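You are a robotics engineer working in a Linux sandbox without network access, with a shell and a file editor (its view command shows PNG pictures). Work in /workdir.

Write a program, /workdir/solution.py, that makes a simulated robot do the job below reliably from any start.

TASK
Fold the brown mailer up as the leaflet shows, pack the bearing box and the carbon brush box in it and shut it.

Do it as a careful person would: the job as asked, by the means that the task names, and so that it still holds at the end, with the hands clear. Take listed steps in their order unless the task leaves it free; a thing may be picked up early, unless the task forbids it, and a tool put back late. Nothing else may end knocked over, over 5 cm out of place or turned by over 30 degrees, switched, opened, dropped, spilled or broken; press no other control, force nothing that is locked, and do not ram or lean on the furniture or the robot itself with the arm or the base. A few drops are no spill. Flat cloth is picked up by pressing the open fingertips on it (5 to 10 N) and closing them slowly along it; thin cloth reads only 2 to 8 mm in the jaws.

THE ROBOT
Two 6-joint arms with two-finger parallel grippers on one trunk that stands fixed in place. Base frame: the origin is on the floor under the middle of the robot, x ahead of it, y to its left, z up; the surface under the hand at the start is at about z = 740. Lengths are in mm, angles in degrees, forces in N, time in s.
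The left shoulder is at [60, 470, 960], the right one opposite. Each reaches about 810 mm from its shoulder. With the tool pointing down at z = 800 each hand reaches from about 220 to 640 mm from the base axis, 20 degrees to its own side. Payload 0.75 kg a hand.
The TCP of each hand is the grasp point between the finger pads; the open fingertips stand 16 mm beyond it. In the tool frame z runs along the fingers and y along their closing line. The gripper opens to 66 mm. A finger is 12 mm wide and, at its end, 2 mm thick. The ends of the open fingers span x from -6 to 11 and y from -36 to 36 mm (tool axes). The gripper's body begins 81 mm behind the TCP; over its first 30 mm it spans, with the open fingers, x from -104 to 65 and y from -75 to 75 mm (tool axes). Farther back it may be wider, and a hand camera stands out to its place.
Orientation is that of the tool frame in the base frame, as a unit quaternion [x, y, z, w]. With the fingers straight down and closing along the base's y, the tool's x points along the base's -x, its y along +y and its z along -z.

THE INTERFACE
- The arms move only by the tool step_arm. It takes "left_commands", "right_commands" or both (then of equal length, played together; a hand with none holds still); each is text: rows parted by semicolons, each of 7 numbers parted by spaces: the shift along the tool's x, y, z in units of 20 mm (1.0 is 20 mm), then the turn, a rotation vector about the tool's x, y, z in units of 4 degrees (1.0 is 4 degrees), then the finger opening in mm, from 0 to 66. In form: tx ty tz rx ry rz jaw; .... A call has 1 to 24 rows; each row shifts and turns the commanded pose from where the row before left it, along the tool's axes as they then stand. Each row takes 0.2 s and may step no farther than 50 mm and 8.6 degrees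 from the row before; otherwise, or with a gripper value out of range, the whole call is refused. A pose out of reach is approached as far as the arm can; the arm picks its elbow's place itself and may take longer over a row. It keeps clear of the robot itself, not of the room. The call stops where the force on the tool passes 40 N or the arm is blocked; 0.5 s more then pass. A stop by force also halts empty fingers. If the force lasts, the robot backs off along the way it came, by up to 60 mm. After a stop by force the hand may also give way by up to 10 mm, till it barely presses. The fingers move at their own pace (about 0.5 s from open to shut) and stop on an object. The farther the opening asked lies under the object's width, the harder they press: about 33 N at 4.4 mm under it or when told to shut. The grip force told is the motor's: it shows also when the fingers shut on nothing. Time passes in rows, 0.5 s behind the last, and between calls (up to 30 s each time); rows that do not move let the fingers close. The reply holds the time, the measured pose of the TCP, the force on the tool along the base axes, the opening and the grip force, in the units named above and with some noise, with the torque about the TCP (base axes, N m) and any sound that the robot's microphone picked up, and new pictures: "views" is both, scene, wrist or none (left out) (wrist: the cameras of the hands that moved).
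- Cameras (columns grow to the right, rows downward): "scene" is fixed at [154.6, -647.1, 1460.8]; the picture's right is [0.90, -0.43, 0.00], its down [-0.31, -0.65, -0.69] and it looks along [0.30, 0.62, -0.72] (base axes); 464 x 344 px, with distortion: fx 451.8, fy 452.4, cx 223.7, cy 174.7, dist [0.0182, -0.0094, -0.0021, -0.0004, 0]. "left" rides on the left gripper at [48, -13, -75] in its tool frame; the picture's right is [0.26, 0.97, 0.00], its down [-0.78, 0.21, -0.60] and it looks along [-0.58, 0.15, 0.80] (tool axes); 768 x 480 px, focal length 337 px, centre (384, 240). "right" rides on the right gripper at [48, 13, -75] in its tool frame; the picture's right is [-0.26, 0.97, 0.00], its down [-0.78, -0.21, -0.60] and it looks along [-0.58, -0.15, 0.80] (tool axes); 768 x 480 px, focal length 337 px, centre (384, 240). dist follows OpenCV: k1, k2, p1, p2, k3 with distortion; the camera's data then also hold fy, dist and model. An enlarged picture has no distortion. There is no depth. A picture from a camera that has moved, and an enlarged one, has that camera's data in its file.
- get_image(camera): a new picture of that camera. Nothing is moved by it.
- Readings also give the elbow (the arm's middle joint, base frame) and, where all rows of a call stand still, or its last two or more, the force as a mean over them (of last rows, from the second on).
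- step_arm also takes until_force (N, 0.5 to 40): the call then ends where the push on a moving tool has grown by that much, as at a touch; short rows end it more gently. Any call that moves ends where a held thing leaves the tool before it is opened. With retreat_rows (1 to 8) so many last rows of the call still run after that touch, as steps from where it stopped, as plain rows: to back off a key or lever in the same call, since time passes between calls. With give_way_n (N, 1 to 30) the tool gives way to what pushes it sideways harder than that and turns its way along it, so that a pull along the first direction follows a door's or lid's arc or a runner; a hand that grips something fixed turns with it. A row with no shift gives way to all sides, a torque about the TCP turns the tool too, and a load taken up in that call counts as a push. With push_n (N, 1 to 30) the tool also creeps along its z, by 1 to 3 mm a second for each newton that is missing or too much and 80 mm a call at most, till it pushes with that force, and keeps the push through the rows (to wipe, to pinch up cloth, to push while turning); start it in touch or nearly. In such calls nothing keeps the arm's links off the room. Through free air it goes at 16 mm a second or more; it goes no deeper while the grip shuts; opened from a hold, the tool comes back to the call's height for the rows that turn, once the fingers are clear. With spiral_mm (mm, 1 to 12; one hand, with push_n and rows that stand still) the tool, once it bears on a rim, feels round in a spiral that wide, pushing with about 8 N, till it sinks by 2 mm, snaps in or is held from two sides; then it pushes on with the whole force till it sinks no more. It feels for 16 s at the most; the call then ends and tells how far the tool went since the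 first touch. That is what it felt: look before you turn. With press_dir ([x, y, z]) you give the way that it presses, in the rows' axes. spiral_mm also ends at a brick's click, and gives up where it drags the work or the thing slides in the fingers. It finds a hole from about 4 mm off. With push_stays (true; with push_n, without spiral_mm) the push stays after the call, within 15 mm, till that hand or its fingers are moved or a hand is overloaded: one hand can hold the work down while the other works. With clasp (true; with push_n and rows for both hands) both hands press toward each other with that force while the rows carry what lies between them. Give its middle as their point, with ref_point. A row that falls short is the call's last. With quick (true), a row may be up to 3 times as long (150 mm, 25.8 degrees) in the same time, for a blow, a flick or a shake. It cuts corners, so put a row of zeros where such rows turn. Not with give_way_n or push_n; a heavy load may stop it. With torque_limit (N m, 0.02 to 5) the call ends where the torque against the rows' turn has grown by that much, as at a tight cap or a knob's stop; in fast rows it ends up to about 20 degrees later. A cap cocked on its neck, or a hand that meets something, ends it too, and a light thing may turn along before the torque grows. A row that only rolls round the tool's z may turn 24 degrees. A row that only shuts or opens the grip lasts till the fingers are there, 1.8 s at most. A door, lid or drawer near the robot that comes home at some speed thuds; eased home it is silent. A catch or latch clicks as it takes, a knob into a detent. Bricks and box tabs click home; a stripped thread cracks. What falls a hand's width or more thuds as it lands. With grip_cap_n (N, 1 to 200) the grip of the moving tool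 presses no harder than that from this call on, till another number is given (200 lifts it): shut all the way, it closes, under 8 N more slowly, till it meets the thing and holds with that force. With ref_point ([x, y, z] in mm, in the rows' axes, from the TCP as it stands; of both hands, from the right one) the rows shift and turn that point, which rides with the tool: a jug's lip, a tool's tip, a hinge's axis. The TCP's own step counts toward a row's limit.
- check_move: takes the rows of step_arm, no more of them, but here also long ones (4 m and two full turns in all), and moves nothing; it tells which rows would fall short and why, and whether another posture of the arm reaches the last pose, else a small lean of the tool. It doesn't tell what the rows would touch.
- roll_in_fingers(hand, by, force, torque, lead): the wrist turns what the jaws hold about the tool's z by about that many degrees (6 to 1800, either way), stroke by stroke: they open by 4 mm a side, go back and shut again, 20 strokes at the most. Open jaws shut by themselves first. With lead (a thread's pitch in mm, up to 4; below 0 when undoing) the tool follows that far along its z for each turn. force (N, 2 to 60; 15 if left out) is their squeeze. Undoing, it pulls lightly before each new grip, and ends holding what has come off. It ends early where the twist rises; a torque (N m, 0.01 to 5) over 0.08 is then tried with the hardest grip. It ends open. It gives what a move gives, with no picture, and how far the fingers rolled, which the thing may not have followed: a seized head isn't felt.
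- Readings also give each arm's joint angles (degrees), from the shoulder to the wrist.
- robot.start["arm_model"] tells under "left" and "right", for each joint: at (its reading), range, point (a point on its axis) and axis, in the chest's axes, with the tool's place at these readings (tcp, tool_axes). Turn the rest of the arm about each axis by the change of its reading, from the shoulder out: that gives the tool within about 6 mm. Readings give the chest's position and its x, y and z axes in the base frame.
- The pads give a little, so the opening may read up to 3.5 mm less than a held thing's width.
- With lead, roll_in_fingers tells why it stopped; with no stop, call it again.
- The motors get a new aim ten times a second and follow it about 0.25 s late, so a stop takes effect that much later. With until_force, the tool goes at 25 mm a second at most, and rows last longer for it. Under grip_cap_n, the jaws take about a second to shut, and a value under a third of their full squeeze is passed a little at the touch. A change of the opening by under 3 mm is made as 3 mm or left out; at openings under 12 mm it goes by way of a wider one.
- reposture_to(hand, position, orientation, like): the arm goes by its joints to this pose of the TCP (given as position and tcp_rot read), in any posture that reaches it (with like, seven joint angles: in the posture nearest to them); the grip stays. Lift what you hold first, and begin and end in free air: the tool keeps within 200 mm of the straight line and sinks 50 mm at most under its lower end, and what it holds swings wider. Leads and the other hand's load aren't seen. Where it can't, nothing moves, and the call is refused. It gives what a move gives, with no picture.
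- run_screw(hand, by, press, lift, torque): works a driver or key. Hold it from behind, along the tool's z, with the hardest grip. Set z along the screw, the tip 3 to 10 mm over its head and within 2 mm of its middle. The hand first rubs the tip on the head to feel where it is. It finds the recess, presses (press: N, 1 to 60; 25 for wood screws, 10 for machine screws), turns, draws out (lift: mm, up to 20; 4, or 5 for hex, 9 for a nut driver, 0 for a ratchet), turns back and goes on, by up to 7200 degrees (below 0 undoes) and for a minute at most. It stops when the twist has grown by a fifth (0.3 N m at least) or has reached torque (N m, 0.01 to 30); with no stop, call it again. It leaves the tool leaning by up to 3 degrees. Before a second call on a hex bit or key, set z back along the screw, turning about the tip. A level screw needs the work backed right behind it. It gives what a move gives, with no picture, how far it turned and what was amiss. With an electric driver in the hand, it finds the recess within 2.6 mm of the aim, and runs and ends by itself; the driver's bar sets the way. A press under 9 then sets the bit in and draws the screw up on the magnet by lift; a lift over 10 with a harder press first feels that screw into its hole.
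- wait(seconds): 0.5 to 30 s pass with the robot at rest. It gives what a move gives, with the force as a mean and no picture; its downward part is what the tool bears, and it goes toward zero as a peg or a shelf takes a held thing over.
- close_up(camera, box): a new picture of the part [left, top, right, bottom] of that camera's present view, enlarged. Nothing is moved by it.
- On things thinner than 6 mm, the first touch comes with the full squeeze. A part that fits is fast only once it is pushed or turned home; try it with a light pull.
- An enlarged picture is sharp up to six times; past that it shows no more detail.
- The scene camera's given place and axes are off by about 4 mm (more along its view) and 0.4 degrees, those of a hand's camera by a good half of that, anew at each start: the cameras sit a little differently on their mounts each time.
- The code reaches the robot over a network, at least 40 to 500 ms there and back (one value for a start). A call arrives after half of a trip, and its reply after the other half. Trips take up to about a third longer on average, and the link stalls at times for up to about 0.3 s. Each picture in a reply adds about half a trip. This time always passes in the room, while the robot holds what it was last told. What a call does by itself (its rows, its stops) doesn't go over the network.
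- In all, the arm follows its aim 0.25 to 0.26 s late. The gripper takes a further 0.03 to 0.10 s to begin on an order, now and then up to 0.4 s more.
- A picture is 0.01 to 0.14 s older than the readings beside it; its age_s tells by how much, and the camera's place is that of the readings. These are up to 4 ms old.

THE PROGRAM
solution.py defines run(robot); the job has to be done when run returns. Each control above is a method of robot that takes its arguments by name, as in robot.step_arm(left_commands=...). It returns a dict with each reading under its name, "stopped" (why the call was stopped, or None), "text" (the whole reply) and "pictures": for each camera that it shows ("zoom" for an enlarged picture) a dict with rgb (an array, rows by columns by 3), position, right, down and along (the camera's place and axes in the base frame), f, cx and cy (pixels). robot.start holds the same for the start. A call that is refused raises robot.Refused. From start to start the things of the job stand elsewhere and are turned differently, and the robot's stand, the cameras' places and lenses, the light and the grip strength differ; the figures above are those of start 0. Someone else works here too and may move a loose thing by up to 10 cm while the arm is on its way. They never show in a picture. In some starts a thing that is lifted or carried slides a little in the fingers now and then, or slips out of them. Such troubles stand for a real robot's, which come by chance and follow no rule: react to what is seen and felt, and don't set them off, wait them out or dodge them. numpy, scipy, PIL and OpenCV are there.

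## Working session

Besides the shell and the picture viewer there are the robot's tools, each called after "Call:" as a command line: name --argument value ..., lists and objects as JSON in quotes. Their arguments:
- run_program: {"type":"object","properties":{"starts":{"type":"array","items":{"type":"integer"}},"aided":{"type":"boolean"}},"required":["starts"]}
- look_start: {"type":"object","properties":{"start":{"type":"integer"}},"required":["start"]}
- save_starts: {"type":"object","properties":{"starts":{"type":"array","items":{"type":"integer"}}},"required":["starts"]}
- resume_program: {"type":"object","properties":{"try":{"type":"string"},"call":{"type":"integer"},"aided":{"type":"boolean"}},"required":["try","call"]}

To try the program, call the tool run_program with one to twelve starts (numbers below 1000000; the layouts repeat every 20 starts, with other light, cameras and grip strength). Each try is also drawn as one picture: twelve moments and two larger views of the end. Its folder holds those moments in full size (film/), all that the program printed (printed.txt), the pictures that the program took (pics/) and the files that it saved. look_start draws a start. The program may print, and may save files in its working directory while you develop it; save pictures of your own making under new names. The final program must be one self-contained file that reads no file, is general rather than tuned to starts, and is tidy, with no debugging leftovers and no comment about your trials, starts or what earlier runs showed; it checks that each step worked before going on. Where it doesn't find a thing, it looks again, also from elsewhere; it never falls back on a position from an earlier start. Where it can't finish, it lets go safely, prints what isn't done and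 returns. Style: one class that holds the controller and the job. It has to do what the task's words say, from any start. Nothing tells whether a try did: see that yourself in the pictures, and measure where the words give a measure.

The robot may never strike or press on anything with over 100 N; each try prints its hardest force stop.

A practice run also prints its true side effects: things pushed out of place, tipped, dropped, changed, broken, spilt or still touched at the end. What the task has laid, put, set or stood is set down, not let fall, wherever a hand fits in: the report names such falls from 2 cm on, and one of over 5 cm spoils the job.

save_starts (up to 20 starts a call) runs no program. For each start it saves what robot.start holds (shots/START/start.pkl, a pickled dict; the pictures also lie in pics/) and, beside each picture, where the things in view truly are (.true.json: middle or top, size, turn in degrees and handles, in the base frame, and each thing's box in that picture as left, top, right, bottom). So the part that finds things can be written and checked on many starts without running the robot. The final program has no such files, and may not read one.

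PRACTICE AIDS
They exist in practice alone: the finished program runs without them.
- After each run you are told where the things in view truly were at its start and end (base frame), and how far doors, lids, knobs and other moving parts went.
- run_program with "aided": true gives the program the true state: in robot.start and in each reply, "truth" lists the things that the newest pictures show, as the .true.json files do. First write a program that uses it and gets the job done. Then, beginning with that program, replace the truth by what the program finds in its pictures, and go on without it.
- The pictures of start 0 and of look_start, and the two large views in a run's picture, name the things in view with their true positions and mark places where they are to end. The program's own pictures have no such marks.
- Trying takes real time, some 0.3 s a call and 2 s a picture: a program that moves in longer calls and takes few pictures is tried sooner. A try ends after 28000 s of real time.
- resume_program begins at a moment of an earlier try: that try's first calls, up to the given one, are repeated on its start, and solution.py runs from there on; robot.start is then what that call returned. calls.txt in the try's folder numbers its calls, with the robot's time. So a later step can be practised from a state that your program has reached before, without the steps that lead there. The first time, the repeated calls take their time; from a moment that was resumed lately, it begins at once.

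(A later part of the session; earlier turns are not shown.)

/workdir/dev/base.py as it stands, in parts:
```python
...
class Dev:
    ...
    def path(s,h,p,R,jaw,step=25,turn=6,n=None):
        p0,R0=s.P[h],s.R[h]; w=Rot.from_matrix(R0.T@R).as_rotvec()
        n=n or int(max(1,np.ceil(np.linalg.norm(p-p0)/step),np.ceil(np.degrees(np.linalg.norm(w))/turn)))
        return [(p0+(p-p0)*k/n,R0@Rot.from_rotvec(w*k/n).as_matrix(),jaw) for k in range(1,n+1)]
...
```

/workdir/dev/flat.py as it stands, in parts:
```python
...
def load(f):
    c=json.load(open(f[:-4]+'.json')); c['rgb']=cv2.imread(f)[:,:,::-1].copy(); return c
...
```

```bash
cd /workdir; cat dev/calib.py dev/dbg.py dev/exp.py dev/model.py; cat solution.py; cat tools/dry.py tools/pv.py
```

```text
from core import *
import flat
PARK={'left':frame(DOWN,[300,400,980]),'right':frame(DOWN,[300,-400,980])}
# azimuth of lean (from the hand's own side, inward = 90), tilt, roll, where it looks (x,y toward own side), height
VIEWS=[(0,0,0,40,60,260),(200,25,-70,20,90,190),(100,45,-20,0,100,170),(60,30,-130,60,60,190),(270,15,-100,40,-20,200),(0,25,60,0,0,170),(130,35,70,60,0,170),(180,30,0,80,40,200)]
class Calib(Core):
    def park(self,hand):
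        q=self.solve(hand,PARK[hand],vec(15,-15,120,0,75,15),self.errors[hand]); self.swing(hand,q)
    def calibrate(self):
        for h in HANDS: self.park(h)
        self.sights=[]; P,N,_=flat.outline()
        for h in HANDS:
            s=SIDE[h]
            for az,tilt,roll,dx,dy,hgt in VIEWS:
                R=aim(heading(s*az,tilt),x=turn([0,0,-s*roll])@-EX); look=R@vec(-.45,0,.89)
                cam=self.box[:3,3]+vec(dx,-s*dy,0)-look*hgt/-look[2]
                T=frame(R,cam-R@self.mount[h][:3,3]); T[2,3]=max(T[2,3],815)
                q=self.solve(h,T,vec(50,25,100,0,60,50+roll),self.errors[h])
                if q is None or abs(q[4])<10: print('skip',h,az,tilt,roll,q); continue
                self.swing(h,q); self.call('wait',seconds=.5)
                pic=self.call('get_image',camera=h)['pictures'][h]; pic=dict(pic,rgb=np.asarray(pic['rgb'])); q=self.joints(h)
                C=inverse(self.box)@self.eye(h)
                R1,p1,info=flat.fit(pic,C[:3,:3],C[:3,3],P,N,wide=sum(v[0]==h for v in self.sights)<4)
                k=np.degrees(1/200); cov=info['cov']*np.outer(*[np.r_[k,k,k,1,1,1]]*2)*.5**2
                M=np.zeros((6,6)); M[:3,3:]=R1.T; M[3:,:3]=np.eye(3); cov=M@cov@M.T+np.diag([.25]*3+[.06]*3)**2
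                self.sights.append((h,q,frame(R1,p1),np.linalg.cholesky(np.linalg.inv(cov)).T))
                miss=offset_of(inverse(C)@frame(R1,p1))
                self.adjust(); print(h[0],q.round(0),info['n'],'%.2f'%info['rms'],miss)
            self.park(h)
    def adjust(self):
        box=self.box
        def res(x):
            e=dict(left=x[:20],right=x[20:40]); B=inverse(box@nudge(np.r_[x[40:42],0,0,0,x[42]]))
            return np.concatenate([W@offset_of(inverse(C)@B@self.eye(h,q,e[h])) for h,q,C,W in self.sights]+[x[:40]/np.tile(ARM_SPREAD,2),x[40:]/vec(30,30,5)])
        x=np.r_[self.errors['left'],self.errors['right'],0,0,0]
        for _ in range(2):
            r,J=jacobian(res,x); x-=np.linalg.lstsq(J,r,rcond=None)[0]
        self.errors=dict(left=x[:20],right=x[20:40]); self.box=box@nudge(np.r_[x[40:42],0,0,0,x[42]]); self.chi=res(x)
import sys, pickle, os, glob, time
sys.path[:0]=['/workdir/dev','/workdir/tools']
import numpy as np
np.set_printoptions(suppress=True,precision=1,linewidth=200)
from core import *
SHORT={'front wall':'F','back wall':'B','lid':'L','tuck flap':'T'}
for s in('left','right'):
    for n,k in(('front ear','fe'),('back ear','be'),('outer wall','o'),('wall top','t'),('inner wall','i'),('lid wing','w')): SHORT[s+' '+n]=s[0]+k
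def fmt(v,n=1): return '('+','.join(f'{x:.{n}f}' for x in v)+')'
class Debug:
    """logs every call with the controller's state, so that a resumed try can load it"""
    def call(self,name,**a):
        r=super().call(name,**a)
        self.ncall=getattr(self,'ncall',0)+1
        if r.get('sound') or r.get('sounds') or r.get('heard'): print(self.ncall,'SOUND',r.get('sound') or r.get('sounds') or r.get('heard'))
        elif any(w in r.get('text','') for w in('click','thud','crack')): print(self.ncall,'TEXT',[l for l in r['text'].split('\n') if any(w in l for w in('click','thud','crack'))])
        for t in r.get('truth') or []: self.truth[t['name']]=dict(t,call=self.ncall)
        self.fresh=[t['name'] for t in r.get('truth') or []] if r.get('pictures') else getattr(self,'fresh',[])
        with open('log.pkl','ab') as f: pickle.dump(dict(n=self.ncall,name=name,args=a,reply={k:v for k,v in r.items() if k!='pictures'},goal={h:self.goal[h].copy() for h in HANDS},command={h:self.command[h].copy() for h in HANDS},way={h:self.way[h].copy() for h in HANDS}),f)
        for k,p in (r.get('pictures') or {}).items():
            os.makedirs('my',exist_ok=True)
            cv2.imwrite(f'my/{self.ncall:04d}_{k}.png',np.ascontiguousarray(np.asarray(p['rgb'])[:,:,::-1]))
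            pickle.dump(({x:y for x,y in p.items() if x!='rgb'},self.state()),open(f'my/{self.ncall:04d}_{k}.pkl','wb'))
        return r
    def state(self): 
        d={k:v for k,v in self.__dict__.items() if k!='robot' and not callable(v)}; d['reply']={k:v for k,v in self.reply.items() if k!='pictures'}; return d
    def mark(self,name):
        pickle.dump(self.state(),open(f'state_{name}.pkl','wb')); print(f'MARK {name} call {self.ncall}')
    @classmethod
    def begin(cls,robot,state=None):
        if state:
            s=cls.__new__(cls); s.__dict__.update(pickle.load(open(state,'rb'))); s.robot=robot; s.reply.update(robot.start); s.__dict__.pop('lag',0); s.__dict__.setdefault('sprung',dict(s.goal)); s.__dict__.setdefault('force',{h:NO_FORCE for h in HANDS}); s.__dict__.setdefault('bias',{h:np.zeros(6) for h in HANDS})
        else:
            s=cls(robot); s.scam={k:v for k,v in robot.start['pictures']['scene'].items() if k!='rgb'}; s.truth={t['name']:dict(t,call=0) for t in robot.start.get('truth',[])}; s.ncall=0
        return s
    def true_box(self):
        t=self.truth['brown mailer']; return frame(turn([0,0,t['yaw']]),[t['centre'][0],t['centre'][1],740])
    def angles_text(self):
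        t=self.truth['brown mailer']
        shown=self.__dict__.setdefault('shown',{}); new=[n for n in sorted(self.fresh) if n[13:] in SHORT and abs(self.truth[n]['now']-shown.get(n,0))>1.5]
        shown.update({n:self.truth[n]['now'] for n in new})
        return ' '.join(f"{SHORT[n[13:]]}{self.truth[n]['now']:.0f}" for n in new)+f" box{[int(v) for v in t['centre']]}{t['yaw']:.0f}"+(f" tilt{t['tilt']}" if t.get('tilt') else '')
    def peek(self,tag='',hands=(),zoom=True,wide=230,centre=(0,30,30)):
        c=self.robot.start['pictures']['scene'] if 'scene' in (self.robot.start.get('pictures') or {}) else None
        if c is not None: self.scam={k:v for k,v in c.items() if k!='rgb'}
        if not hasattr(self,'scam'): import json; self.scam=json.load(open('/workdir/shots/17/pics/000_scene.json'))
        c=self.scam; C=camera_frame(c); P=apply(self.true_box(),centre); u=project(c,C,P); hw=wide*c['f']/np.linalg.norm(P-C[:3,3])
        b=[max(0,u[0]-hw),max(0,u[1]-hw*.75),min(464,u[0]+hw),min(344,u[1]+hw*.75)]
        self.call('close_up',camera='scene',box=[int(v) for v in b])
        self.say(tag,hands)
    def say(self,tag,hands):
        s=''
        for h in hands:
            B=inverse(self.box); s+=f" {h[0]}:{fmt(apply(B@self.tool(h),self.tip(h)),0)} F{fmt(B[:3,:3]@self.reply[h+'_force'],0)} w{self.reply[h+'_grip_width']:.0f}/{self.reply[h+'_finger_force']:.0f}"
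        print(self.ncall,tag,self.angles_text(),s)
    def near(self,h,tag='',wide=70,hands=None):
        c=dict(f=337,cx=384,cy=240); u=project(c,self.mount[h],self.tip(h)*[1,wide<100,1])
        self.call('close_up',camera=h,box=[int(v) for v in (max(0,u[0]-wide),max(0,u[1]-wide*.625),min(768,u[0]+wide),min(480,u[1]+wide*.625))]); self.say(tag,hands or [h])
    def tip(self,h): return self.__dict__.setdefault('_tip',{}).get(h,vec(5,0,16))
    def at(self,h,p,R,finger=0,jaw=0,F=None):
        t=vec(5,finger*(jaw/2+.7),16); self.__dict__.setdefault('_tip',{})[h]=t
        T=self.box@frame(R,np.array(p,float)-R@t)
        return (T,jaw,NO_FORCE if F is None else self.box[:3,:3]@np.array(F,float))
    def sync_box(self,first=False):
        if first: self.W=self.box@inverse(self.true_box())
        else: self.box=self.W@self.true_box()
from dbg import *; from job import *
L,R='left','right'
NAMES={'front wall':'front','back wall':'back','lid':'lid','tuck flap':'tuck'}
for s_ in HANDS: NAMES.update({s_+' '+a:s_+' '+b for a,b in(('front ear','front ear'),('back ear','back ear'),('outer wall','outer'),('wall top','top'),('inner wall','inner'),('lid wing','wing'))})
class D(Debug,Job):
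    at=Job.at
    @property
    def angles(d): return {v:d.truth['brown mailer '+k]['now'] for k,v in NAMES.items() if 'brown mailer '+k in d.truth}
    def ang(d,n):
        for k,v in SHORT.items():
            if v==n: return d.truth['brown mailer '+k]['now']
    def locate(d,h,tag=''):
        d.call('get_image',camera=h); d.sync_box(); d.say(tag,[])
from core import *

BOARD = 3.0
# The right half of the blank, in mm from the middle of its floor: for each panel the one it hangs on, a point of its
# crease, the way it lies from there, and its outline.
HALF_BLANK = {
    "floor": (None, (0, 0), (0, 0), [(93.2, -56.5), (93.2, 56.5)]),
    "front": ("floor", (0, -56.5), (0, -1), [(0, -100.5), (5.4, -102), (9.3, -106), (10.8, -111.4), (90, -111.4), (90, -56.5)]),
    "back": ("floor", (0, 56.5), (0, 1), [(90, 56.5), (90, 111.7)]),
    "lid": ("back", (0, 111.7), (0, 1), [(82, 111.7), (82, 221.1)]),
    "tuck": ("lid", (0, 221.1), (0, 1), [(77.3, 221.1), (77.3, 247.5), (75.6, 256), (70.8, 263), (63.7, 267.8), (55.3, 269.5)]),
    "wing": ("lid", (82, 0), (1, 0), [(82, 114.3), (89, 115.3), (96, 118.5), (104, 125.5), (113, 137.5), (127.3, 160.5),
                                      (127.3, 198), (82, 214.5)]),
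    "front ear": ("front", (90, 0), (1, 0), [(90, -109), (116.5, -107.5), (142, -93.5), (142, -63.5), (138, -59.6), (90, -59.6)]),
    "back ear": ("back", (90, 0), (1, 0), [(90, 59.6), (138, 59.6), (142, 63.5), (142, 93.5), (116.5, 107.5), (90, 109)]),
    "outer": ("floor", (93.2, 0), (1, 0), [(93.2, -57.7), (148.3, -57.7), (148.3, 57.7), (93.2, 57.7)]),
    "top": ("outer", (148.3, 0), (1, 0), [(148.3, -54), (155.1, -53.6), (155.1, 53.6), (148.3, 54)]),
    "inner": ("top", (155.1, 0), (1, 0), [(155.1, -53.6), (207.4, -50.7), (207.4, 50.7), (155.1, 53.6)]),
}


def unfold_blank():
    """All panels by name, each after the one it hangs on: (parent, point of the crease, its axis, outline)."""
    panels = {}
    for name, (parent, point, way, outline) in HALF_BLANK.items():
        right = np.array([(x, y, BOARD / 2) for x, y in outline])
        left = (right * (-1, 1, 1))[::-1]
        if not way[0]:
            panels[name] = parent, vec(*point, BOARD / 2), np.cross((*way, 0), EZ), np.r_[right, left[:-1] if right[0, 0] == 0 else left]
            continue
        for hand, corners in zip(HANDS, (left, right)):
            s = SIDE[hand]
            panels[f"{hand} {name}"] = (parent if parent in panels else f"{hand} {parent}",
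                                        vec(s * point[0], 0, BOARD / 2), -s * EY, corners)
    return panels


PANELS = unfold_blank()


def fold_blank(angles):
    """For each panel, the frame that takes it from the flat blank to where these angles of the creases put it."""
    frames = {}
    for name, (parent, point, axis, _) in PANELS.items():
        frames[name] = frames[parent] @ about(axis, point, angles.get(name, 0.0)) if parent else np.eye(4)
    return frames


def spots(outline, step):
    """Points that cover a panel of the flat blank."""
    low, high = outline.min(0), outline.max(0)
    grid = [(x, y) for x in np.arange(low[0] + step / 2, high[0], step) for y in np.arange(low[1] + step / 2, high[1], step)]
    contour = outline[:, :2].astype(np.float32)
    inner = [(x, y, BOARD / 2) for x, y in grid if cv2.pointPolygonTest(contour, (float(x), float(y)), False) > 0]
    return np.array(inner + [p for a, b in zip(outline, np.roll(outline, 1, 0)) for p in np.linspace(a, b, int(np.linalg.norm(b - a) / step) + 2)[1:]])


SPOTS = {name: spots(panel[3], 22) for name, panel in PANELS.items()}


def surface(angles):
    return np.concatenate([apply(T, SPOTS[name]) for name, T in fold_blank(angles).items()])
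import sys; sys.path.insert(0,'/workdir/dev')
from exp import *
def run(robot):
    d=D.begin(robot,'/workdir/runs/060_start17/state_packed.pkl')
    target=frame(turn([0,0,-88]),[387,5,740])
    h=d.shift(target); d.locate(h); d.park(h)
    if 'dry' in sys.argv[0]: d.box=target
    d.watch=lambda h,k: d.peek(str(k if np.isscalar(k) else k[0]),[h],centre=(0,30,90)) if np.isscalar(k) else 0
    d.hold(L,33,0,-90,25,25,roll=181,z=22); d.tuck(R); d.wing(R); d.let_go(L); d.locate(L); d.park(L); d.park(R); d.mark('wingright')
    d.hold(R,33,0,-90,25,25,roll=181,z=21); d.wing(L); d.let_go(R); d.locate(R); d.park(L); d.park(R); d.mark('wingleft')
    d.watch=lambda h,k: d.peek(str(k[:4]),[h],centre=(0,0,70))
    d.hold(L,90,0,0,45,18,roll=-90,z=59); d.shut(R); d.let_go(L); d.locate(R); d.park(L); d.park(R); d.peek('end'); d.mark('shut')
"""runs solution.py with a robot that does exactly as told: finds reach errors before a real try"""
import sys,os,runpy,io,contextlib; import time; sys.path[:0]=['/workdir/dev','/workdir/tools']; os.makedirs('/tmp/dry',exist_ok=True); os.chdir('/tmp/dry')
import exp; from exp import *
worst={}
def note(d,h,q):
    w=worst.setdefault(h,dict(q5=99,q6=0,q4=0,strain=-99)); w['q5']=min(w['q5'],abs(q[4])); w['q6']=max(w['q6'],abs(q[5])); w['q4']=max(w['q4'],abs(q[3]))
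    w['strain']=max(w['strain'],d.strain(h,[(d.chain(h,q,d.errors[h])[0],0,0)]))
import geo
def arm(d,h):
    q=d.goal[h]; T=d.chain(h,q,d.errors[h])[0]; w=apply(T,WRIST); f=geo.elbow_dir(d,h,T); a=unit(np.cross(f,EZ)); b=np.cross(f,a)
    return np.r_[geo.cloud(T,max(0,d.jaw[h])),[w-f*t+38*(a*np.cos(k)+b*np.sin(k)) for t in range(0,240,20) for k in np.arange(0,6.28,.52)]]
def play(d,tracks,views='none',carrying=0,**o):
    for h,rows in tracks.items():
        for q,jaw,f in rows: d.order(h,q,f); note(d,h,q)
        d.jaw[h]=jaw; worst[h]['apart']=min(worst[h].get('apart',999),geo.apart(arm(d,'left'),arm(d,'right'))); d.reply[h+'_force']=-f; d.reply[h+'_grip_width']=jaw+4; d.reply[h+'_finger_force']=8
def swing(d,h,q): d.order(h,q,NO_FORCE); note(d,h,q)
D.play=play; D.swing=swing; D.joints=lambda d,h:d.goal[h]
for n in('peek','locate','near','settle','call','say'): setattr(D,n,lambda *a,**k:None)
def mark(d,n): print('dry',n,{h:{k:int(v) for k,v in w.items()} for h,w in worst.items()}); worst.clear()
D.mark=mark
class Rb: start={}
runpy.run_path('/workdir/solution.py')['run'](Rb)
import sys,glob,pickle,time,json; sys.path[:0]=['/workdir/tools']
exec(open('/workdir/src/1_head.py').read()+open('/workdir/src/2_see.py').read())
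from mont import mont
np.set_printoptions(suppress=True,precision=2,linewidth=200)
def cam(c): return frame(square(np.array([c["right"], c["down"], c["along"]]).T), c["position"])
def shot(s,k):
    c=json.load(open(f'/workdir/shots/{s}/pics/000_{k}.json')); c['rgb']=cv2.imread(f'/workdir/shots/{s}/pics/000_{k}.png')[:,:,::-1].astype(np.float32); c['eye']=cam(c); return c
def truth(s):
    T={}
    for f in glob.glob(f'/workdir/shots/{s}/pics/*.true.json'):
        j=json.load(open(f))
        for t in (j if isinstance(j,list) else j.get('things',j)): T[t['name']]=t
    return T
def overlay(view,shape,pose,angles={},zoom=None):
    F=pose@np.array(list(fold(angles,shape).values())); I=view['rgb'].clip(0,255).astype(np.uint8).copy(); t=tint(view,shape['colour'])
    I[t['hidden']>0]//=2
    sl,P,uv,n=contour(view,shape,F); g,ok=edge_gaps(t['paint'],uv,n,2.5)
    for u,o,gg in zip(uv,ok,g): cv2.circle(I,(int(round(u[0])),int(round(u[1]))),1,(0,200,0) if o and abs(gg)<1.5 else (255,0,0),-1)
    if zoom:
        u=project(view,pose[:3,3]); I=cv2.getRectSubPix(I,(zoom,zoom),(float(u[0]),float(u[1])))
    return I
def pose3(T): return np.r_[T[:2,3],np.degrees(np.arctan2(T[1,0],T[0,0]))]
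```

```bash
cd /workdir; cat tools/geo.py; cat tools/v.py tools/log.py tools/mont.py; ls runs | tail -8; ls runs/063*/ runs/063*/my | head -60
```

```text
import sys,pickle; sys.path[:0]=['/workdir/dev','/workdir/tools']
from job import *
np.set_printoptions(suppress=True,precision=1,linewidth=200)
def hexa(lo,hi,step):
    """surface points of a solid between two rectangles (x0,x1,y0,y1,z)"""
    lo,hi=np.array(lo,float),np.array(hi,float); P=[]
    n=max(1,int(abs(hi[4]-lo[4])/step))
    for k in range(n+1):
        x0,x1,y0,y1,z=lo+(hi-lo)*k/n
        xs=np.linspace(x0,x1,int((x1-x0)/step)+2); ys=np.linspace(y0,y1,int((y1-y0)/step)+2)
        P+=[(x,y,z) for i,x in enumerate(xs) for j,y in enumerate(ys) if k in(0,n) or i in(0,len(xs)-1) or j in(0,len(ys)-1)]
    return np.array(P)
SEC=[(-.5,10,0,1.7,16),(-4,12,.9,5.8,6),(-10,17,2.2,12,-10),(-18,23,4,21,-30),(-27,29,5,26,-50),(-27,29,5,30,-72)]
FT=hexa(SEC[0],SEC[1],1.5); FF=np.concatenate([hexa(a,b,2.5) for a,b in zip(SEC[1:],SEC[2:])])
def box(x0,x1,y0,y1,z0,z1,step=5): return hexa((x0,x1,y0,y1,z0),(x0,x1,y0,y1,z1),step)
BODY=dict(rail=box(-30,30,-75,75,-72,-103),cam=box(38,65,-28,28,-68,-98),d405=np.r_[box(-118,-60,-21,21,-93,-140),box(-60,-30,-15,15,-90,-125)],wrist=box(-35,35,-38,38,-103,-215,8))
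def parts(jaw):
    d=dict(BODY); o=vec(0,jaw/2,0)
    d['tip']=np.r_[FT+o,(FT+o)*[1,-1,1]]; d['fing']=np.r_[FF+o,(FF+o)*[1,-1,1]]
    return d
DF={}
for n,(_,_,_,c) in PANELS.items():
    I=np.ones((1400,1400),np.uint8); cv2.fillPoly(I,[np.round(c[:,:2]*2+700).astype(np.int32)],0); DF[n]=cv2.distanceTransform(I,cv2.DIST_L2,5)/2
def sh(n): return ''.join(w[0] for w in n.split()) if ' ' in n else n
def clear(T,jaw,angles,box=None):
    """T: tool in box frame"""
    F=fold_blank(angles); out={}
    for k,P in parts(jaw).items():
        W=apply(T,P); out[k,'table']=W[:,2].min()
        if box is not None: out[k,'stand']=np.hypot(np.maximum(apply(box,W)[:,0]-178,0),np.maximum(W[:,2]-93,0)).min()-15
        for n,G in F.items():
            q=apply(inverse(G),W); u=np.clip(np.round(q[:,:2]*2+700).astype(int),0,1399)
            out[k,sh(n)]=np.hypot(DF[n][u[:,1],u[:,0]],np.abs(q[:,2]-1.5)).min()-1.5
    return out
def between_hands(A,ja,B,jb):
    from scipy.spatial import cKDTree
    a=apply(A,np.concatenate(list(parts(ja).values()))[::3]); b=apply(B,np.concatenate(list(parts(jb).values()))[::3]); return cKDTree(a).query(b)[0].min()
def text(c,lim=8): return ' '.join(f'{a}-{b}:{v:.0f}' for (a,b),v in sorted(c.items(),key=lambda e:e[1]) if v<lim and not(a in('tip','fing') and b in('table','floor') and v>1))
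def offline(x0=415,y0=0,yaw=-90,state='/workdir/runs/031_start17/state_back.pkl'):
    import exp
    class Rb: start={}
    d=exp.D.begin(Rb,state); d.box=frame(turn([0,0,yaw]),[x0,y0,740]); d.errors={h:np.zeros(20) for h in HANDS}; return d
def report(d,hand,path,angles,other=None,lim=8,tags=None):
    try: q=d.posture(hand,path)
    except Failed as e: print(e); q=None
    B=inverse(d.box)
    for i,(T,jaw,_) in enumerate(path):
        a=angles[i] if isinstance(angles,list) else angles
        s=''
        if q is not None:
            q=d.solve(hand,T,q); w=apply(T,[0,0,-184]); s=f"q{q.round().astype(int)} R{np.hypot(w[0]-60,abs(w[1]+SIDE[hand]*470)):.0f}"
        if other is not None: s+=f" hands{between_hands(T,jaw,*other[:2]):.0f}"
        print(tags[i] if tags else i,s,text(clear(B@T,jaw,a,d.box),lim))
def draw(items,views=((0,90),(90,90),(-50,55)),size=420,scale=1.0,centre=(40,0,80)):
    """items: list of (angles,[(T in box frame,jaw),...]) -> view/g.png ; one row per view"""
    rows=[]
    for az,t in views:
        R=aim(heading(az+180,t),y=-EZ); row=[]
        for angles,hands in items:
            I=np.full((size,size,3),255,np.uint8); pr=lambda P:((P-centre)@R)
            pts=[];cols=[]
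            for n,G in fold_blank(angles).items():
                c=pr(apply(G,PANELS[n][3])); cv2.polylines(I,[np.round(c[:,:2]*scale+size/2).astype(np.int32)],True,(0,90,190),1,cv2.LINE_AA)
            for k,(T,jaw) in enumerate(hands):
                for n,P in parts(jaw).items():
                    u=np.round(pr(apply(T,P))[:,:2]*scale+size/2).astype(int); u=u[(u.min(1)>=0)&(u.max(1)<size)]; I[u[:,1],u[:,0]]=(0,0,0) if k==0 else (0,140,0)
            row.append(I)
        rows.append(np.hstack(row))
    cv2.imwrite('/workdir/view/g.png',np.vstack(rows))

# ---- fast scoring
CO=dict(rail=box(-30,30,-75,75,-72,-103,12),cam=box(38,65,-28,28,-68,-98,11),d405=np.r_[box(-118,-60,-21,21,-93,-140,12),box(-60,-30,-15,15,-90,-125,12)],wrist=box(-35,35,-38,38,-103,-215,16))
COB=np.concatenate(list(CO.values())); COF=np.concatenate([hexa(a,b,7) for a,b in zip(SEC[2:],SEC[3:])])
def room(T,jaw,angles,skip=(),fingers=True):
    """least clearance of the body (and upper fingers) from the panels and the table; T in box frame"""
    P=COB
    if fingers: o=vec(0,jaw/2,0); P=np.r_[COB,COF+o,(COF+o)*[1,-1,1]]
    W=apply(T,P); best=W[:,2].min(); who='table'
    for n,G in fold_blank(angles).items():
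        if n=='floor': continue
        q=apply(inverse(G),W[:len(COB)] if n in skip else W); u=np.clip(np.round(q[:,:2]*2+700).astype(int),0,1399)
        v=np.hypot(DF[n][u[:,1],u[:,0]],q[:,2]-1.5).min()-1.5
        if v<best: best,who=v,sh(n)
    return best,who
def comfort(d,hand,T):
    """margins in mm-like units: reach, stand, wrist singularity"""
    w=apply(T,[0,0,-184]); S=d.model[hand]['points'][0]; r=np.hypot(*(w-S)[:2]); body=apply(T,COB)
    stand=np.maximum(body[:,0]-178,body[:,2]-833).min()-16
    q=None
    for roll,spin in((0,0),(60,-120),(-60,120),(80,0),(-80,0),(0,130),(0,-130)):
        q=d.solve(hand,T,vec(45,25,100,roll,60,spin))
        if q is not None: break
    return dict(reach=(560-r)/2,stand=stand,sing=-50 if q is None else abs(q[4])-8)
def elbow_dir(d,hand,T):
    w=apply(T,[0,0,-184]); P=d.model[hand]['points']; S=P[1]; a=np.linalg.norm(P[2]-P[1]); b=np.linalg.norm(P[4]-P[2]); v=w-S; L=np.linalg.norm(v)
    if L>a+b-1: return unit(v)
    u=v/L; up=unit(EZ-u*u[2]); x=(a*a-b*b+L*L)/(2*L); return unit(w-(S+u*x+up*np.sqrt(max(0,a*a-x*x))))
def quick(d,hand,T):
    w=apply(T,[0,0,-184]); S=d.model[hand]['points'][0]; r=np.hypot(*(w-S)[:2]); body=apply(T,COB)
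    return dict(reach=(570-r)/2,stand=np.maximum(body[:,0]-178,body[:,2]-833).min()-16,sing=np.degrees(np.arccos(np.clip(elbow_dir(d,hand,T)@T[:3,2],-1,1)))-8)
def score(d,hand,make,angles,poses,skip=(),other=None):
    """make() -> waypoint for d.box ; returns (margin, what)"""
    best=(99,'')
    for k,(x,y,yaw) in enumerate(poses):
        d.box=frame(turn([0,0,yaw]),[x,y,740]); T,jaw,_=make()
        if k==0: best=min(best,room(inverse(d.box)@T,jaw,angles,skip))
        best=min(best,min((v,n) for n,v in quick(d,hand,T).items()))
    return best
def climb(f,x,spread,n=500,seed=0):
    """f(x)-> list of (margin,name); maximises a soft minimum"""
    rng=np.random.default_rng(seed); x=np.array(x,float); spread=np.array(spread,float)
    def val(x):
        s=f(x); v=np.array([a for a,_ in s]); return -3*np.log(np.exp(-v/3).sum()),s
    b,s=val(x)
    for i in range(n):
        y=x+spread*rng.normal(size=len(x))*(rng.random(len(x))<.5)*rng.choice([1,.4,.15]); v,t=val(y)
        if v>b: x,b,s=y,v,t
    return x.round().astype(int).tolist(),[(round(v),n) for v,n in s]
POSES=[(380,-15,-74),(395,20,-82),(380,20,-74),(395,-15,-82)]
def cloud(T,jaw):
    o=vec(0,jaw/2,0); return apply(T,np.r_[COB,COF+o,(COF+o)*[1,-1,1]])
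def apart(A,B):
    from scipy.spatial import cKDTree
    return cKDTree(A).query(B[::2])[0].min()
def wrist_angles(d,hand,T):
    f=elbow_dir(d,hand,T); n=unit(np.cross(EZ,f)); z=T[:3,2]; a=unit(np.cross(f,z)); s=SIDE[hand]
    sa=lambda u,v,ax:np.degrees(np.arctan2(np.cross(u,v)@ax,u@v))
    return vec(s*sa(n,a,f),np.degrees(np.arccos(f@z)),s*sa(a,T[:3,1],z))
def limits(d,hand,makes,poses=POSES):
    """joint-range margin of a whole path, best wrist branch, worst box pose"""
    worst=99
    for x,y,yaw in poses:
        d.box=frame(turn([0,0,yaw]),[x,y,740]); Q=np.array([wrist_angles(d,hand,m()[0]) for m in makes])
        Q[:,[0,2]]=np.unwrap(Q[:,[0,2]],period=360,axis=0); best=-99
        for flip in(0,180):
            m=min(max(172-np.abs(Q[:,j]+flip+k).max() for k in(-720,-360,0,360)) for j in(0,2)); m=min(m,(100 if flip else 122)-Q[:,1].max())
            best=max(best,m)
        worst=min(worst,best)
    return worst+8,'limit'
import sys,glob; sys.path.insert(0,'tools')
from mont import mont
# v.py [run index from end or name] [kind] [cols] [scale] [from] [to] [stride]
a=sys.argv[1:]+[None]*8
run=sorted(glob.glob('runs/*'),key=lambda r:int(r[5:8]))[-int(a[0] or 1)] if not (a[0] or '').startswith('runs') else a[0]
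fs=sorted(f for k in (a[1] or 'zoom').split(',') for f in glob.glob(f'{run}/my/*{k}.png'))
fs=[f for f in fs if int(a[4] or 0)<=int(f.split('/')[-1][:4])<=int(a[5] or 9999)][::int(a[6] or 1)]
mont(fs,'view/m.png',int(a[2] or 4),float(a[3] or 1),[f.split('/')[-1][:-4] for f in fs]); print(run,len(fs))
import sys,glob,pickle; sys.path.insert(0,'dev')
import numpy as np
from core import *
np.set_printoptions(suppress=True,precision=1,linewidth=200)
a=sys.argv[1:]+[None]*5
run=sorted(glob.glob('runs/*'),key=lambda r:int(r[5:8]))[-int(a[0] or 1)] if not (a[0] or '').startswith('runs') else a[0]
f=open(run+'/log.pkl','rb')
while 1:
    try: e=pickle.load(f)
    except EOFError: break
    if not int(a[2] or 0)<=e['n']<=int(a[3] or 9999) or e['name'] in('get_image','close_up'): continue
    r=e['reply']; s=f"{e['n']} {e['name'][:4]} t{r.get('time_s')}"
    for h in HANDS:
        if h[0] in (a[1] or 'lr'):
            s+=f" | rows{len(e['args'].get(h+'_commands','').split(';'))} p{np.array(r[h+'_position'])} c-p{e['command'][h][:3,3]-r[h+'_position']} F{np.array(r[h+'_force']).round()} w{r[h+'_grip_width']} f{r[h+'_finger_force']}"
    print(s,r.get('stopped') or '')
import sys
from PIL import Image, ImageDraw
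def mont(files,out,cols,scale=1.0,labels=None):
    ims=[Image.open(f).convert('RGB') if isinstance(f,str) else Image.fromarray(f) for f in files]
    ims=[i.resize((int(i.width*scale),int(i.height*scale)),Image.LANCZOS) for i in ims]
    w=max(i.width for i in ims);h=max(i.height for i in ims)
    rows=(len(ims)+cols-1)//cols
    M=Image.new('RGB',(w*cols,h*rows))
    d=ImageDraw.Draw(M)
    for k,i in enumerate(ims):
        M.paste(i,(k%cols*w,k//cols*h))
        t=labels[k] if labels else (files[k][-28:] if isinstance(files[k],str) else str(k))
        d.rectangle([k%cols*w,k//cols*h,k%cols*w+6*len(t)+4,k//cols*h+12],fill=(0,0,0))
        d.text((k%cols*w+2,k//cols*h),t,fill=(255,255,0))
    M.save(out)
if __name__=='__main__':
    mont(sys.argv[4:],sys.argv[1],int(sys.argv[2]),float(sys.argv[3]))
056_start17
057_start17
058_start17
059_start17
060_start17
061_start17
062_start17
063_start17
runs/063_start17/:
calls.txt
film
film.png
log.pkl
my
pics
printed.txt
solution.py
state_shut.pkl
state_wingleft.pkl
state_wingright.pkl

runs/063_start17/my:
0531_right.pkl
0531_right.png
0562_zoom.pkl
0562_zoom.png
0566_left.pkl
0566_left.png
0585_zoom.pkl
0585_zoom.png
0589_right.pkl
0589_right.png
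0600_zoom.pkl
0600_zoom.png
0602_zoom.pkl
0602_zoom.png
0604_zoom.pkl
0604_zoom.png
0606_zoom.pkl
0606_zoom.png
0608_zoom.pkl
0608_zoom.png
0610_zoom.pkl
0610_zoom.png
0612_zoom.pkl
0612_zoom.png
0614_zoom.pkl
0614_zoom.png
0616_zoom.pkl
0616_zoom.png
0618_zoom.pkl
0618_zoom.png
0621_zoom.pkl
0621_zoom.png
0623_zoom.pkl
0623_zoom.png
0626_right.pkl
0626_right.png
0629_zoom.pkl
0629_zoom.png
```

```bash
cd /workdir; for r in 038 043 054 056 057 058 059 060; do echo "== $r"; cat runs/${r}_start*/solution.py | tail -n +3; done; echo; cat runs/043_start17/printed.txt | cut -c1-260 | head -50
```

```text
== 038
def run(robot):
    d=D.begin(robot); d.box=d.true_box()
    import io,contextlib
    with contextlib.redirect_stdout(io.StringIO()): d.calibrate()
    d.sync_box(True); d.mark('cal')
    h=d.start_back(); d.locate(h,'back pre'); d.park(h)
    goal=d.W@frame(turn([0,0,-78]),[390,np.clip(d.box[1,3],-15,15),740])
    for _ in range(5):
        h=d.drag(goal); d.locate(h,'dragged'); d.park(h); g=offset_of(inverse(d.box)@goal)
        if np.abs(g[:2]).max()<7 and abs(g[5])<4: break
    for h in HANDS: d.crease(h,vec(207.4,0,0),EX,57,63,-EY); d.locate(h,'side pre'); d.park(h)
    d.crease(R,vec(72,-111.4,0),-EY,55,63,EX); d.locate(R,'front pre'); d.mark('pre')
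== 043
def run(robot):
    d=D.begin(robot,'/workdir/runs/038_start17/state_cal.pkl')
    for _ in range(3):
        h=d.crease([(h,vec(x,108.3,0)) for h in HANDS for x in(102,-102)],EY,52,64,cap=12,N=27,H=4); d.locate(h,'back pre')
        if abs(d.ang('B'))>15: break
    d.park(h)
    goal=d.W@frame(turn([0,0,-78]),[390,np.clip(d.box[1,3],-15,15),740])
    for _ in range(2):
        h=d.drag(goal); d.locate(h,'dragged'); d.park(h); g=offset_of(inverse(d.box)@goal)
        if np.abs(g[:2]).max()<7 and abs(g[5])<4: break
    for h in HANDS: d.crease([(h,vec(207.4,0,0))],EX,56,64); d.locate(h,'side pre'); d.park(h)
    for _ in range(3):
        h=d.crease([(h,vec(60,-111.4,0)) for h in HANDS],-EY,55,64,cap=12,N=27,H=4); d.locate(h,'front pre')
        if abs(d.ang('F'))>15: break
    d.park(h); d.mark('pre')
== 054
def run(robot):
    d=D.begin(robot,'/workdir/runs/043_start17/state_pre.pkl')
    d.watch=lambda h,k: d.peek(str(k if np.isscalar(k) else k[0]),[h]) if np.isscalar(k) or k[0]>140 else 0
    d.front_wall(); d.locate(R,'front'); d.park(R); d.park(L); d.mark('front')
    d.back_wall(); d.locate(L,'back'); d.park(R); d.park(L); d.mark('back')
    goal=d.W@frame(turn([0,0,-86]),[368,5,740]); h=d.shift(goal); d.box=goal; d.locate(h,'shift'); d.park(h); d.mark('shift')
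    d.watch=lambda h,k: d.peek(str(k if np.isscalar(k) else k[0]),[h]) if np.isscalar(k) or k[0]in(30,152) else 0
    for h in HANDS:
        d.ears(h); d.locate(h,'ears'); d.park(R); d.park(L); d.mark('ears'+h)
== 056
def run(robot):
    d=D.begin(robot,'/workdir/runs/054_start17/state_front.pkl')
    d.watch=lambda h,k: d.peek(str(k if np.isscalar(k) else k[0]),[h]) if np.isscalar(k) or (len(k)>5 and k[0]>70) else 0
    d.back_wall(); d.locate(L,'back'); d.park(R); d.park(L); d.mark('back')
    goal=d.W@frame(turn([0,0,-87]),[376,5,740]); h=d.shift(goal); d.box=goal; d.locate(h,'shift'); d.park(h); d.mark('shift')
    d.watch=lambda h,k: d.peek(str(k if np.isscalar(k) else k[0]),[h]) if np.isscalar(k) else 0
    for h in HANDS:
        d.ears(h); d.locate(h,'ears'); d.park(R); d.park(L); d.mark('ears'+h)
    d.watch=lambda h,k: d.peek(str(k if np.isscalar(k) else k[:3]),[h]) if np.isscalar(k) or k[2]>100 else 0
    d.side_wall(R); d.locate(R,'side'); d.park(R); d.park(L); d.mark('sideright')
== 057
def run(robot):
    d=D.begin(robot,'/workdir/runs/056_start17/state_earsright.pkl')
    d.watch=lambda h,k: d.peek(str(k if np.isscalar(k) else k[1:5]),[h]) if np.isscalar(k) or k[0]<0 else 0
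    d.side_wall(R); d.locate(R,'side'); d.park(R); d.park(L); d.mark('sideright')
== 058
def run(robot):
    d=D.begin(robot,'/workdir/runs/057_start17/state_sideright.pkl')
    h=R
    P=lambda z,f=0:d.at(h,vec(87.5,-11,z),lean(0,0),EY,0,force=-f*EZ)
    d.travel(h,[P(130),P(58)]); d.move(**{h:[P(66)]}); d.settle(h)
    for f in 3,8,14,20,26,31:
        d.move(step=3,hold=1,**{h:[P(58,f)]}); d.peek(f,[h]); print(d.ang('rt'),d.ang('ri'),d.ang('ro'))
    d.move(step=5,**{h:[P(66)]}); d.move(**{h:[P(130)]}); d.locate(h); print(d.ang('rt'),d.ang('ri'),d.ang('ro')); d.park(h); d.mark('pressed')
    d.watch=lambda h,k: d.peek(str(k if np.isscalar(k) else k[1:5]),[h]) if np.isscalar(k) or (k[0]<0 and k[3]>42) else 0
    d.side_wall(L); d.locate(L,'side'); d.park(R); d.park(L); d.mark('sideleft')
== 059
def item(d,n,extra=0):
    t=d.truth[n]; return d.W@frame(turn([0,0,t['yaw']+extra]),[*t['centre'][:2],740])
def run(robot):
    d=D.begin(robot,'/workdir/runs/058_start17/state_sideleft.pkl')
    d.click(L); d.locate(L,'click'); d.park(L); d.mark('walls')
    d.watch=lambda h,k: d.near(h,k,wide=380)
    d.pack(L,item(d,'bearing box'),52,(0,90,180,270),(-27,0)); d.locate(L); d.park(L)
    d.pack(R,item(d,'carbon brush box'),42,(90,270),(34,4)); d.locate(R); d.park(R); d.mark('packed')
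    print([(d.truth[n]['centre'],d.truth[n]['yaw']) for n in('bearing box','carbon brush box')])
    d.watch=lambda h,k: d.peek(str(k if np.isscalar(k) else k[0]),[h],centre=(0,30,90)) if np.isscalar(k) or k[0]>70 else 0
    d.hold(L,28,-14,-25,22,20,roll=200,z=22); d.tuck(R); d.wing(R); d.let_go(L); d.locate(L); d.park(L); d.park(R); d.mark('wingright')
    d.hold(R,34,-20,-25,22,20,roll=200,z=21); d.wing(L); d.let_go(R); d.locate(R); d.park(L); d.park(R); d.mark('wingleft')
    d.watch=lambda h,k: d.peek(str(k[:4]),[h],centre=(0,0,70))
    d.hold(L,90,0,0,45,18,roll=-90,z=59); d.shut(R); d.let_go(L); d.locate(R); d.park(L); d.park(R); d.mark('shut')
== 060
def item(d,n,extra=0):
    t=d.truth[n]; return d.W@frame(turn([0,0,t['yaw']+extra]),[*t['centre'][:2],740])
def run(robot):
    d=D.begin(robot,'/workdir/runs/059_start17/state_walls.pkl')
    d.watch=lambda h,k: d.near(h,k,wide=380)
    d.pack(L,item(d,'bearing box'),52,(0,90,180,270),(-27,0)); d.locate(L); d.park(L)
    d.pack(R,item(d,'carbon brush box'),42,(90,270),(34,4)); d.locate(R); d.park(R); d.mark('packed')
    print([(d.truth[n]['centre'],d.truth[n]['yaw']) for n in('bearing box','carbon brush box')])
    d.watch=lambda h,k: d.peek(str(k if np.isscalar(k) else k[0]),[h],centre=(0,30,90)) if np.isscalar(k) or k[0]>70 else 0
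    d.hold(L,28,-14,-25,22,20,roll=200,z=22); d.tuck(R); d.wing(R); d.let_go(L); d.locate(L); d.park(L); d.park(R); d.mark('wingright')
    d.hold(R,34,-20,-25,22,20,roll=200,z=21); d.wing(L); d.let_go(R); d.locate(R); d.park(L); d.park(R); d.mark('wingleft')
    d.watch=lambda h,k: d.peek(str(k[:4]),[h],centre=(0,0,70))
    d.hold(L,90,0,0,45,18,roll=-90,z=59); d.shut(R); d.let_go(L); d.locate(R); d.park(L); d.park(R); d.mark('shut')

left 1 2:65/12/24 6:65/13/18 10:65/12/22 14:64/11/22 18:64/10/28 22:64/10/28 26:64/8/26 30:63/8/29 34:62/7/28 38:62/8/29 42:61/8/24 46:60/8/34 slip
61 back pre B13 lfe1 L-1 box[333, 24, 742]-85 
left 1 2:62/6/26 6:62/10/16 10:61/9/20 14:61/8/22 18:60/7/24 22:60/6/27 26:59/10/26 30:58/8/26 34:58/6/28 38:57/8/26 42:56/7/26 46:55/9/35 50:52/8/26 54:50/10/30
83 back pre B26 lbe1 lfe1 lw-1 box[324, 24, 742]-86 
drag ('left', 1, 1) 11
96 dragged B26 lbe1 lfe1 lw-1 box[389, 14, 742]-78 
left -1 2:62/5/20 6:62/8/22 10:62/8/22 14:62/8/25 18:62/8/25 22:61/7/26 26:61/6/26 30:60/8/26 34:60/7/25 38:60/6/25 42:59/7/24 46:58/7/26 50:58/7/26 54:57/6/26
122 side pre B23 lfe1 li24 lt1 L-1 box[387, 14, 742]-80 
right -1 2:63/8/19 6:63/8/22 10:63/8/24 14:63/8/24 18:62/8/26 22:62/8/24 26:62/8/27 30:62/7/25 34:61/7/25 38:61/8/25 42:60/8/27 46:59/7/26 50:58/6/25 54:58/7/25
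148 side pre B24 L-1 ri24 rt1 box[386, 13, 742]-78 
left 1 2:60/4/20 6:60/10/26 10:60/10/25 14:60/10/25 18:60/9/27 22:60/9/26 26:59/8/28 30:59/8/27 34:58/6/27 38:50/0/24
170 front pre B24 F11 lfe1 li24 lt1 L-1 box[387, 13, 742]-78 
left 1 2:60/1/22
182 front pre B24 F11 lfe1 li24 lt1 L-1 box[387, 13, 741]-78 
left 1 2:62/4/27 6:61/10/24 10:61/10/27 14:60/9/24 18:60/8/27 22:60/7/28 26:59/6/27 30:59/10/28 34:58/9/27 38:58/7/28 42:57/9/28 46:56/11/28 50:54/9/27 54:52/12/27
207 front pre B24 F32 lfe1 li24 L-2 rt1 box[395, 10, 742]-77 
MARK pre call 208
```

```bash
cd /workdir; python3 - <<'E'
import pickle,sys
sys.path[:0]=['dev','tools']
f=open('runs/063_start17/log.pkl','rb')
es=[]
while 1:
    try: es.append(pickle.load(f))
    except EOFError: break
seen=set()
for e in es:
    if e['name'] not in seen:
        seen.add(e['name']); print(e['name'],list(e['reply'].keys())); print('   ',e['reply']['text'][:700].replace('\n',' | '))
for e in es:
    if e['reply'].get('truth'):
        for t in e['reply']['truth'][:14]: print(t)
        break
s=pickle.load(open('shots/17/start.pkl','rb'))
print(s.keys()); print(s['arm_model']['right'])
E
```

```text
reposture_to ['stopped', 'text', 'time_s', 'left_position', 'left_tcp_rot', 'left_force', 'left_torque', 'left_grip_width', 'left_finger_force', 'left_joint angles', 'left_elbow', 'right_position', 'right_tcp_rot', 'right_force', 'right_torque', 'right_grip_width', 'right_finger_force', 'right_joint angles', 'right_elbow', 'chest position', 'chest axes', 'truth']
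    time_s: 863.0 | left_position: [303.1, 406.2, 981.8] | left_tcp_rot: [0.004, 1.0, 0.026, 0.014] | left_force: [0.7, 0.1, -0.2] | left_torque: [0.05, 0.02, 0.0] | left_grip_width: 59.5 | left_finger_force: 0.2 | left_joint angles: [17.4, -18.6, 0.0, 124.5, -3.5, 73.5, 17.8] | left_elbow: [22.1, 481.8, 1263.0] | right_position: [312.7, -21.9, 936.0] | right_tcp_rot: [0.728, -0.682, -0.029, -0.061] | right_force: [-1.9, -5.4, 0.0] | right_torque: [-0.13, 0.01, -0.03] | right_grip_width: 48.5 | right_finger_force: 0.0 | right_joint angles: [60.0, 28.3, 0.0, 73.7, 1.6, 70.5, -34.2] | right_elbow: [157.0, -301.1, 1196.0] | chest position: [0.1, -0.2, 960.0] | chest axes: [[1.0, 0.0, 0.0], [0.0, 1.0, 0.0], [0.0, 0.0, 1.0]]
step_arm ['stopped', 'text', 'time_s', 'left_position', 'left_tcp_rot', 'left_force', 'left_torque', 'left_grip_width', 'left_finger_force', 'left_joint angles', 'left_elbow', 'right_position', 'right_tcp_rot', 'right_force', 'right_torque', 'right_grip_width', 'right_finger_force', 'right_joint angles', 'right_elbow', "right joints allow a turn about the tool's z of", 'chest position', 'chest axes', 'truth']
    time_s: 866.3 | left_position: [303.2, 406.1, 981.9] | left_tcp_rot: [0.004, 1.0, 0.026, 0.014] | left_force: [0.3, 0.6, -0.3] | left_torque: [0.01, 0.01, -0.05] | left_grip_width: 59.5 | left_finger_force: 0.1 | left_joint angles: [17.4, -18.7, 0.0, 124.5, -3.5, 73.5, 17.8] | left_elbow: [22.1, 481.8, 1263.0] | right_position: [309.1, -19.8, 790.6] | right_tcp_rot: [0.735, -0.674, -0.033, -0.063] | right_force: [0.7, 1.2, 1.5] | right_torque: [-0.11, 0.04, 0.03] | right_grip_width: 48.5 | right_finger_force: 0.0 | right_joint angles: [60.2, 39.5, 0.0, 83.8, 2.7, 48.9, -36.4] | right_elbow: [178.0, -264.1, 1153.1] | right joints allow a turn about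 the tool's z of: [210.0, -130.0] | chest position: [0.1, -0.2, 960.0] | chest axes
get_image ['stopped', 'text', 'taken', 'truth']
    taken
wait ['stopped', 'text', 'time_s', 'left_position', 'left_tcp_rot', 'left_force', 'left_mean force', 'left_torque', 'left_grip_width', 'left_finger_force', 'left_joint angles', 'left_elbow', 'right_position', 'right_tcp_rot', 'right_force', 'right_mean force', 'right_torque', 'right_grip_width', 'right_finger_force', 'right_joint angles', 'right_elbow', 'chest position', 'chest axes', 'truth']
    time_s: 915.8 | left_position: [378.0, 36.8, 777.1] | left_tcp_rot: [0.972, -0.007, 0.235, -0.01] | left_force: [1.7, -2.6, 26.6] | left_mean force: [1.26, -1.63, 26.58] | left_torque: [-0.09, -0.19, -0.04] | left_grip_width: 0.0 | left_finger_force: 15.0 | left_joint angles: [62.6, 44.0, 0.0, 82.8, -35.0, 46.3, -95.3] | left_elbow: [176.0, 246.9, 1134.0] | right_position: [401.0, -56.4, 887.7] | right_tcp_rot: [-0.637, -0.313, -0.236, 0.664] | right_force: [-4.0, -2.7, 3.4] | right_mean force: [-4.54, -2.96, 3.18] | right_torque: [-0.1, 0.15, -0.2] | right_grip_width: 8.5 | right_finger_force: 4.5 | right_joint angles: [30.6, 43.9, 0.0, 101.1, -70.2, -76.2, -103.1] | right_elbow: [276.1, -342.1, 1135.0] | chest position: [-0.2,
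close_up ['stopped', 'text', '2.04 times; it has an f, cx and cy of its own', 'truth']
    2.04 times; it has an f, cx and cy of its own
{'name': 'brown mailer', 'centre': [368.0, 8.0, 741.0], 'size': [186.0, 113.0, 3.0], 'yaw': -86.0, 'tilt': 0, 'foot_top_z': [740.0, 743.0]}
{'name': 'bearing box', 'centre': [368.0, 36.0, 752.0], 'size': [52.0, 52.0, 18.0], 'yaw': -86.0, 'tilt': 0, 'foot_top_z': [743.0, 761.0]}
{'name': 'brown mailer inside', 'top': [372.0, 8.0, 743.0], 'size': [142.0, 86.0], 'yaw': -86.0}
{'name': 'carbon brush box', 'centre': [375.0, -26.0, 751.0], 'size': [85.0, 42.0, 17.0], 'yaw': 4.0, 'tilt': 0, 'foot_top_z': [743.0, 760.0]}
{'name': 'brown mailer tuck flap', 'centre': [428.0, 12.0, 930.0], 'handles': [[429.0, 12.0, 946.0]], 'moves': 'turns', 'axis': [0.06, -1.0, 0.0], 'pivot': [428.0, 12.0, 906.0], 'now': -0.0, 'shut_open': [90.0, 0.0]}
{'name': 'brown mailer lid', 'centre': [426.0, 12.0, 851.0], 'moves': 'turns', 'axis': [0.06, -1.0, 0.0], 'pivot': [425.0, 12.0, 796.0], 'now': -0.7, 'shut_open': [90.0, 0.0]}
{'name': 'brown mailer right lid wing', 'centre': [433.0, -90.0, 853.0], 'handles': [[434.0, -108.0, 865.0]], 'moves': 'turns', 'axis': [-0.02, 0.0, -1.0], 'pivot': [432.0, -70.0, 850.0], 'now': 1.1, 'shut_open': [90.0, 0.0]}
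{'name': 'brown mailer right wall top', 'centre': [374.0, -82.0, 796.0], 'moves': 'turns', 'axis': [-1.0, -0.06, 0.0], 'pivot': [374.0, -86.0, 796.0], 'now': 93.5, 'shut_open': [90.0, 0.0]}
{'name': 'brown mailer front wall', 'centre': [312.0, 4.0, 769.0], 'moves': 'turns', 'axis': [-0.06, 1.0, 0.0], 'pivot': [312.0, 4.0, 741.0], 'now': 89.8, 'shut_open': [90.0, 0.0]}
{'name': 'brown mailer right inner wall', 'centre': [374.0, -78.0, 769.0], 'handles': [[374.0, -78.0, 750.0]], 'moves': 'turns', 'axis': [-1.0, -0.06, 0.0], 'pivot': [374.0, -79.0, 796.0], 'now': 85.8, 'shut_open': [90.0, 0.0]}
{'name': 'brown mailer right outer wall', 'centre': [374.0, -85.0, 769.0], 'moves': 'turns', 'axis': [-1.0, -0.06, 0.0], 'pivot': [374.0, -85.0, 741.0], 'now': 89.5, 'shut_open': [90.0, 0.0]}
{'name': 'brown mailer left lid wing', 'centre': [416.0, 113.0, 853.0], 'handles': [[412.0, 130.0, 865.0]], 'moves': 'turns', 'axis': [0.02, 0.0, 1.0], 'pivot': [421.0, 94.0, 850.0], 'now': 10.5, 'shut_open': [90.0, 0.0]}
{'name': 'brown mailer left wall top', 'centre': [362.0, 98.0, 797.0], 'moves': 'turns', 'axis': [1.0, 0.06, 0.0], 'pivot': [362.0, 102.0, 796.0], 'now': 87.5, 'shut_open': [90.0, 0.0]}
{'name': 'brown mailer back wall', 'centre': [425.0, 12.0, 769.0], 'moves': 'turns', 'axis': [0.06, -1.0, 0.0], 'pivot': [424.0, 12.0, 741.0], 'now': 89.3, 'shut_open': [90.0, 0.0]}
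dict_keys(['stopped', 'text', 'time_s', 'left_position', 'left_tcp_rot', 'left_force', 'left_torque', 'left_grip_width', 'left_finger_force', 'left_joint angles', 'left_elbow', 'right_position', 'right_tcp_rot', 'right_force', 'right_torque', 'right_grip_width', 'right_finger_force', 'right_joint angles', 'right_elbow', 'chest position', 'chest axes', 'pictures', 'arm_model'])
{'at': [52.89, 21.71, 0.0, 72.27, 0.0, 86.63, 52.67], 'range': [[-175.0, 175.0], [-104.0, 70.0], [0.0, 0.0], [2.0, 178.0], [-175.0, 175.0], [-105.0, 126.0], [-175.0, 175.0]], 'point': [[60.0, -470.0, -48.1], [60.0, -470.0, 0.0], [60.0, -470.0, 0.0], [160.4, -337.4, 256.7], [280.7, -178.3, 242.8], [340.9, -98.7, 235.9], [340.3, -99.6, 131.1]], 'axis': [[0.0, 0.0, 1.0], [-0.7974, 0.6034, 0.0], [0.0, 0.0, 0.0], [-0.7974, 0.6034, 0.0], [0.602, 0.7955, -0.0695], [-0.7974, 0.6034, 0.0], [-0.0065, -0.0086, -0.9999]], 'slides': [False, False, False, False, False, False, False], 'tcp': [339.7, -100.4, 36.1], 'tool_axes': [[-1.0, -0.0029, 0.0057], [-0.003, 1.0, -0.0086], [-0.0057, -0.0086, -0.9999]]}
```

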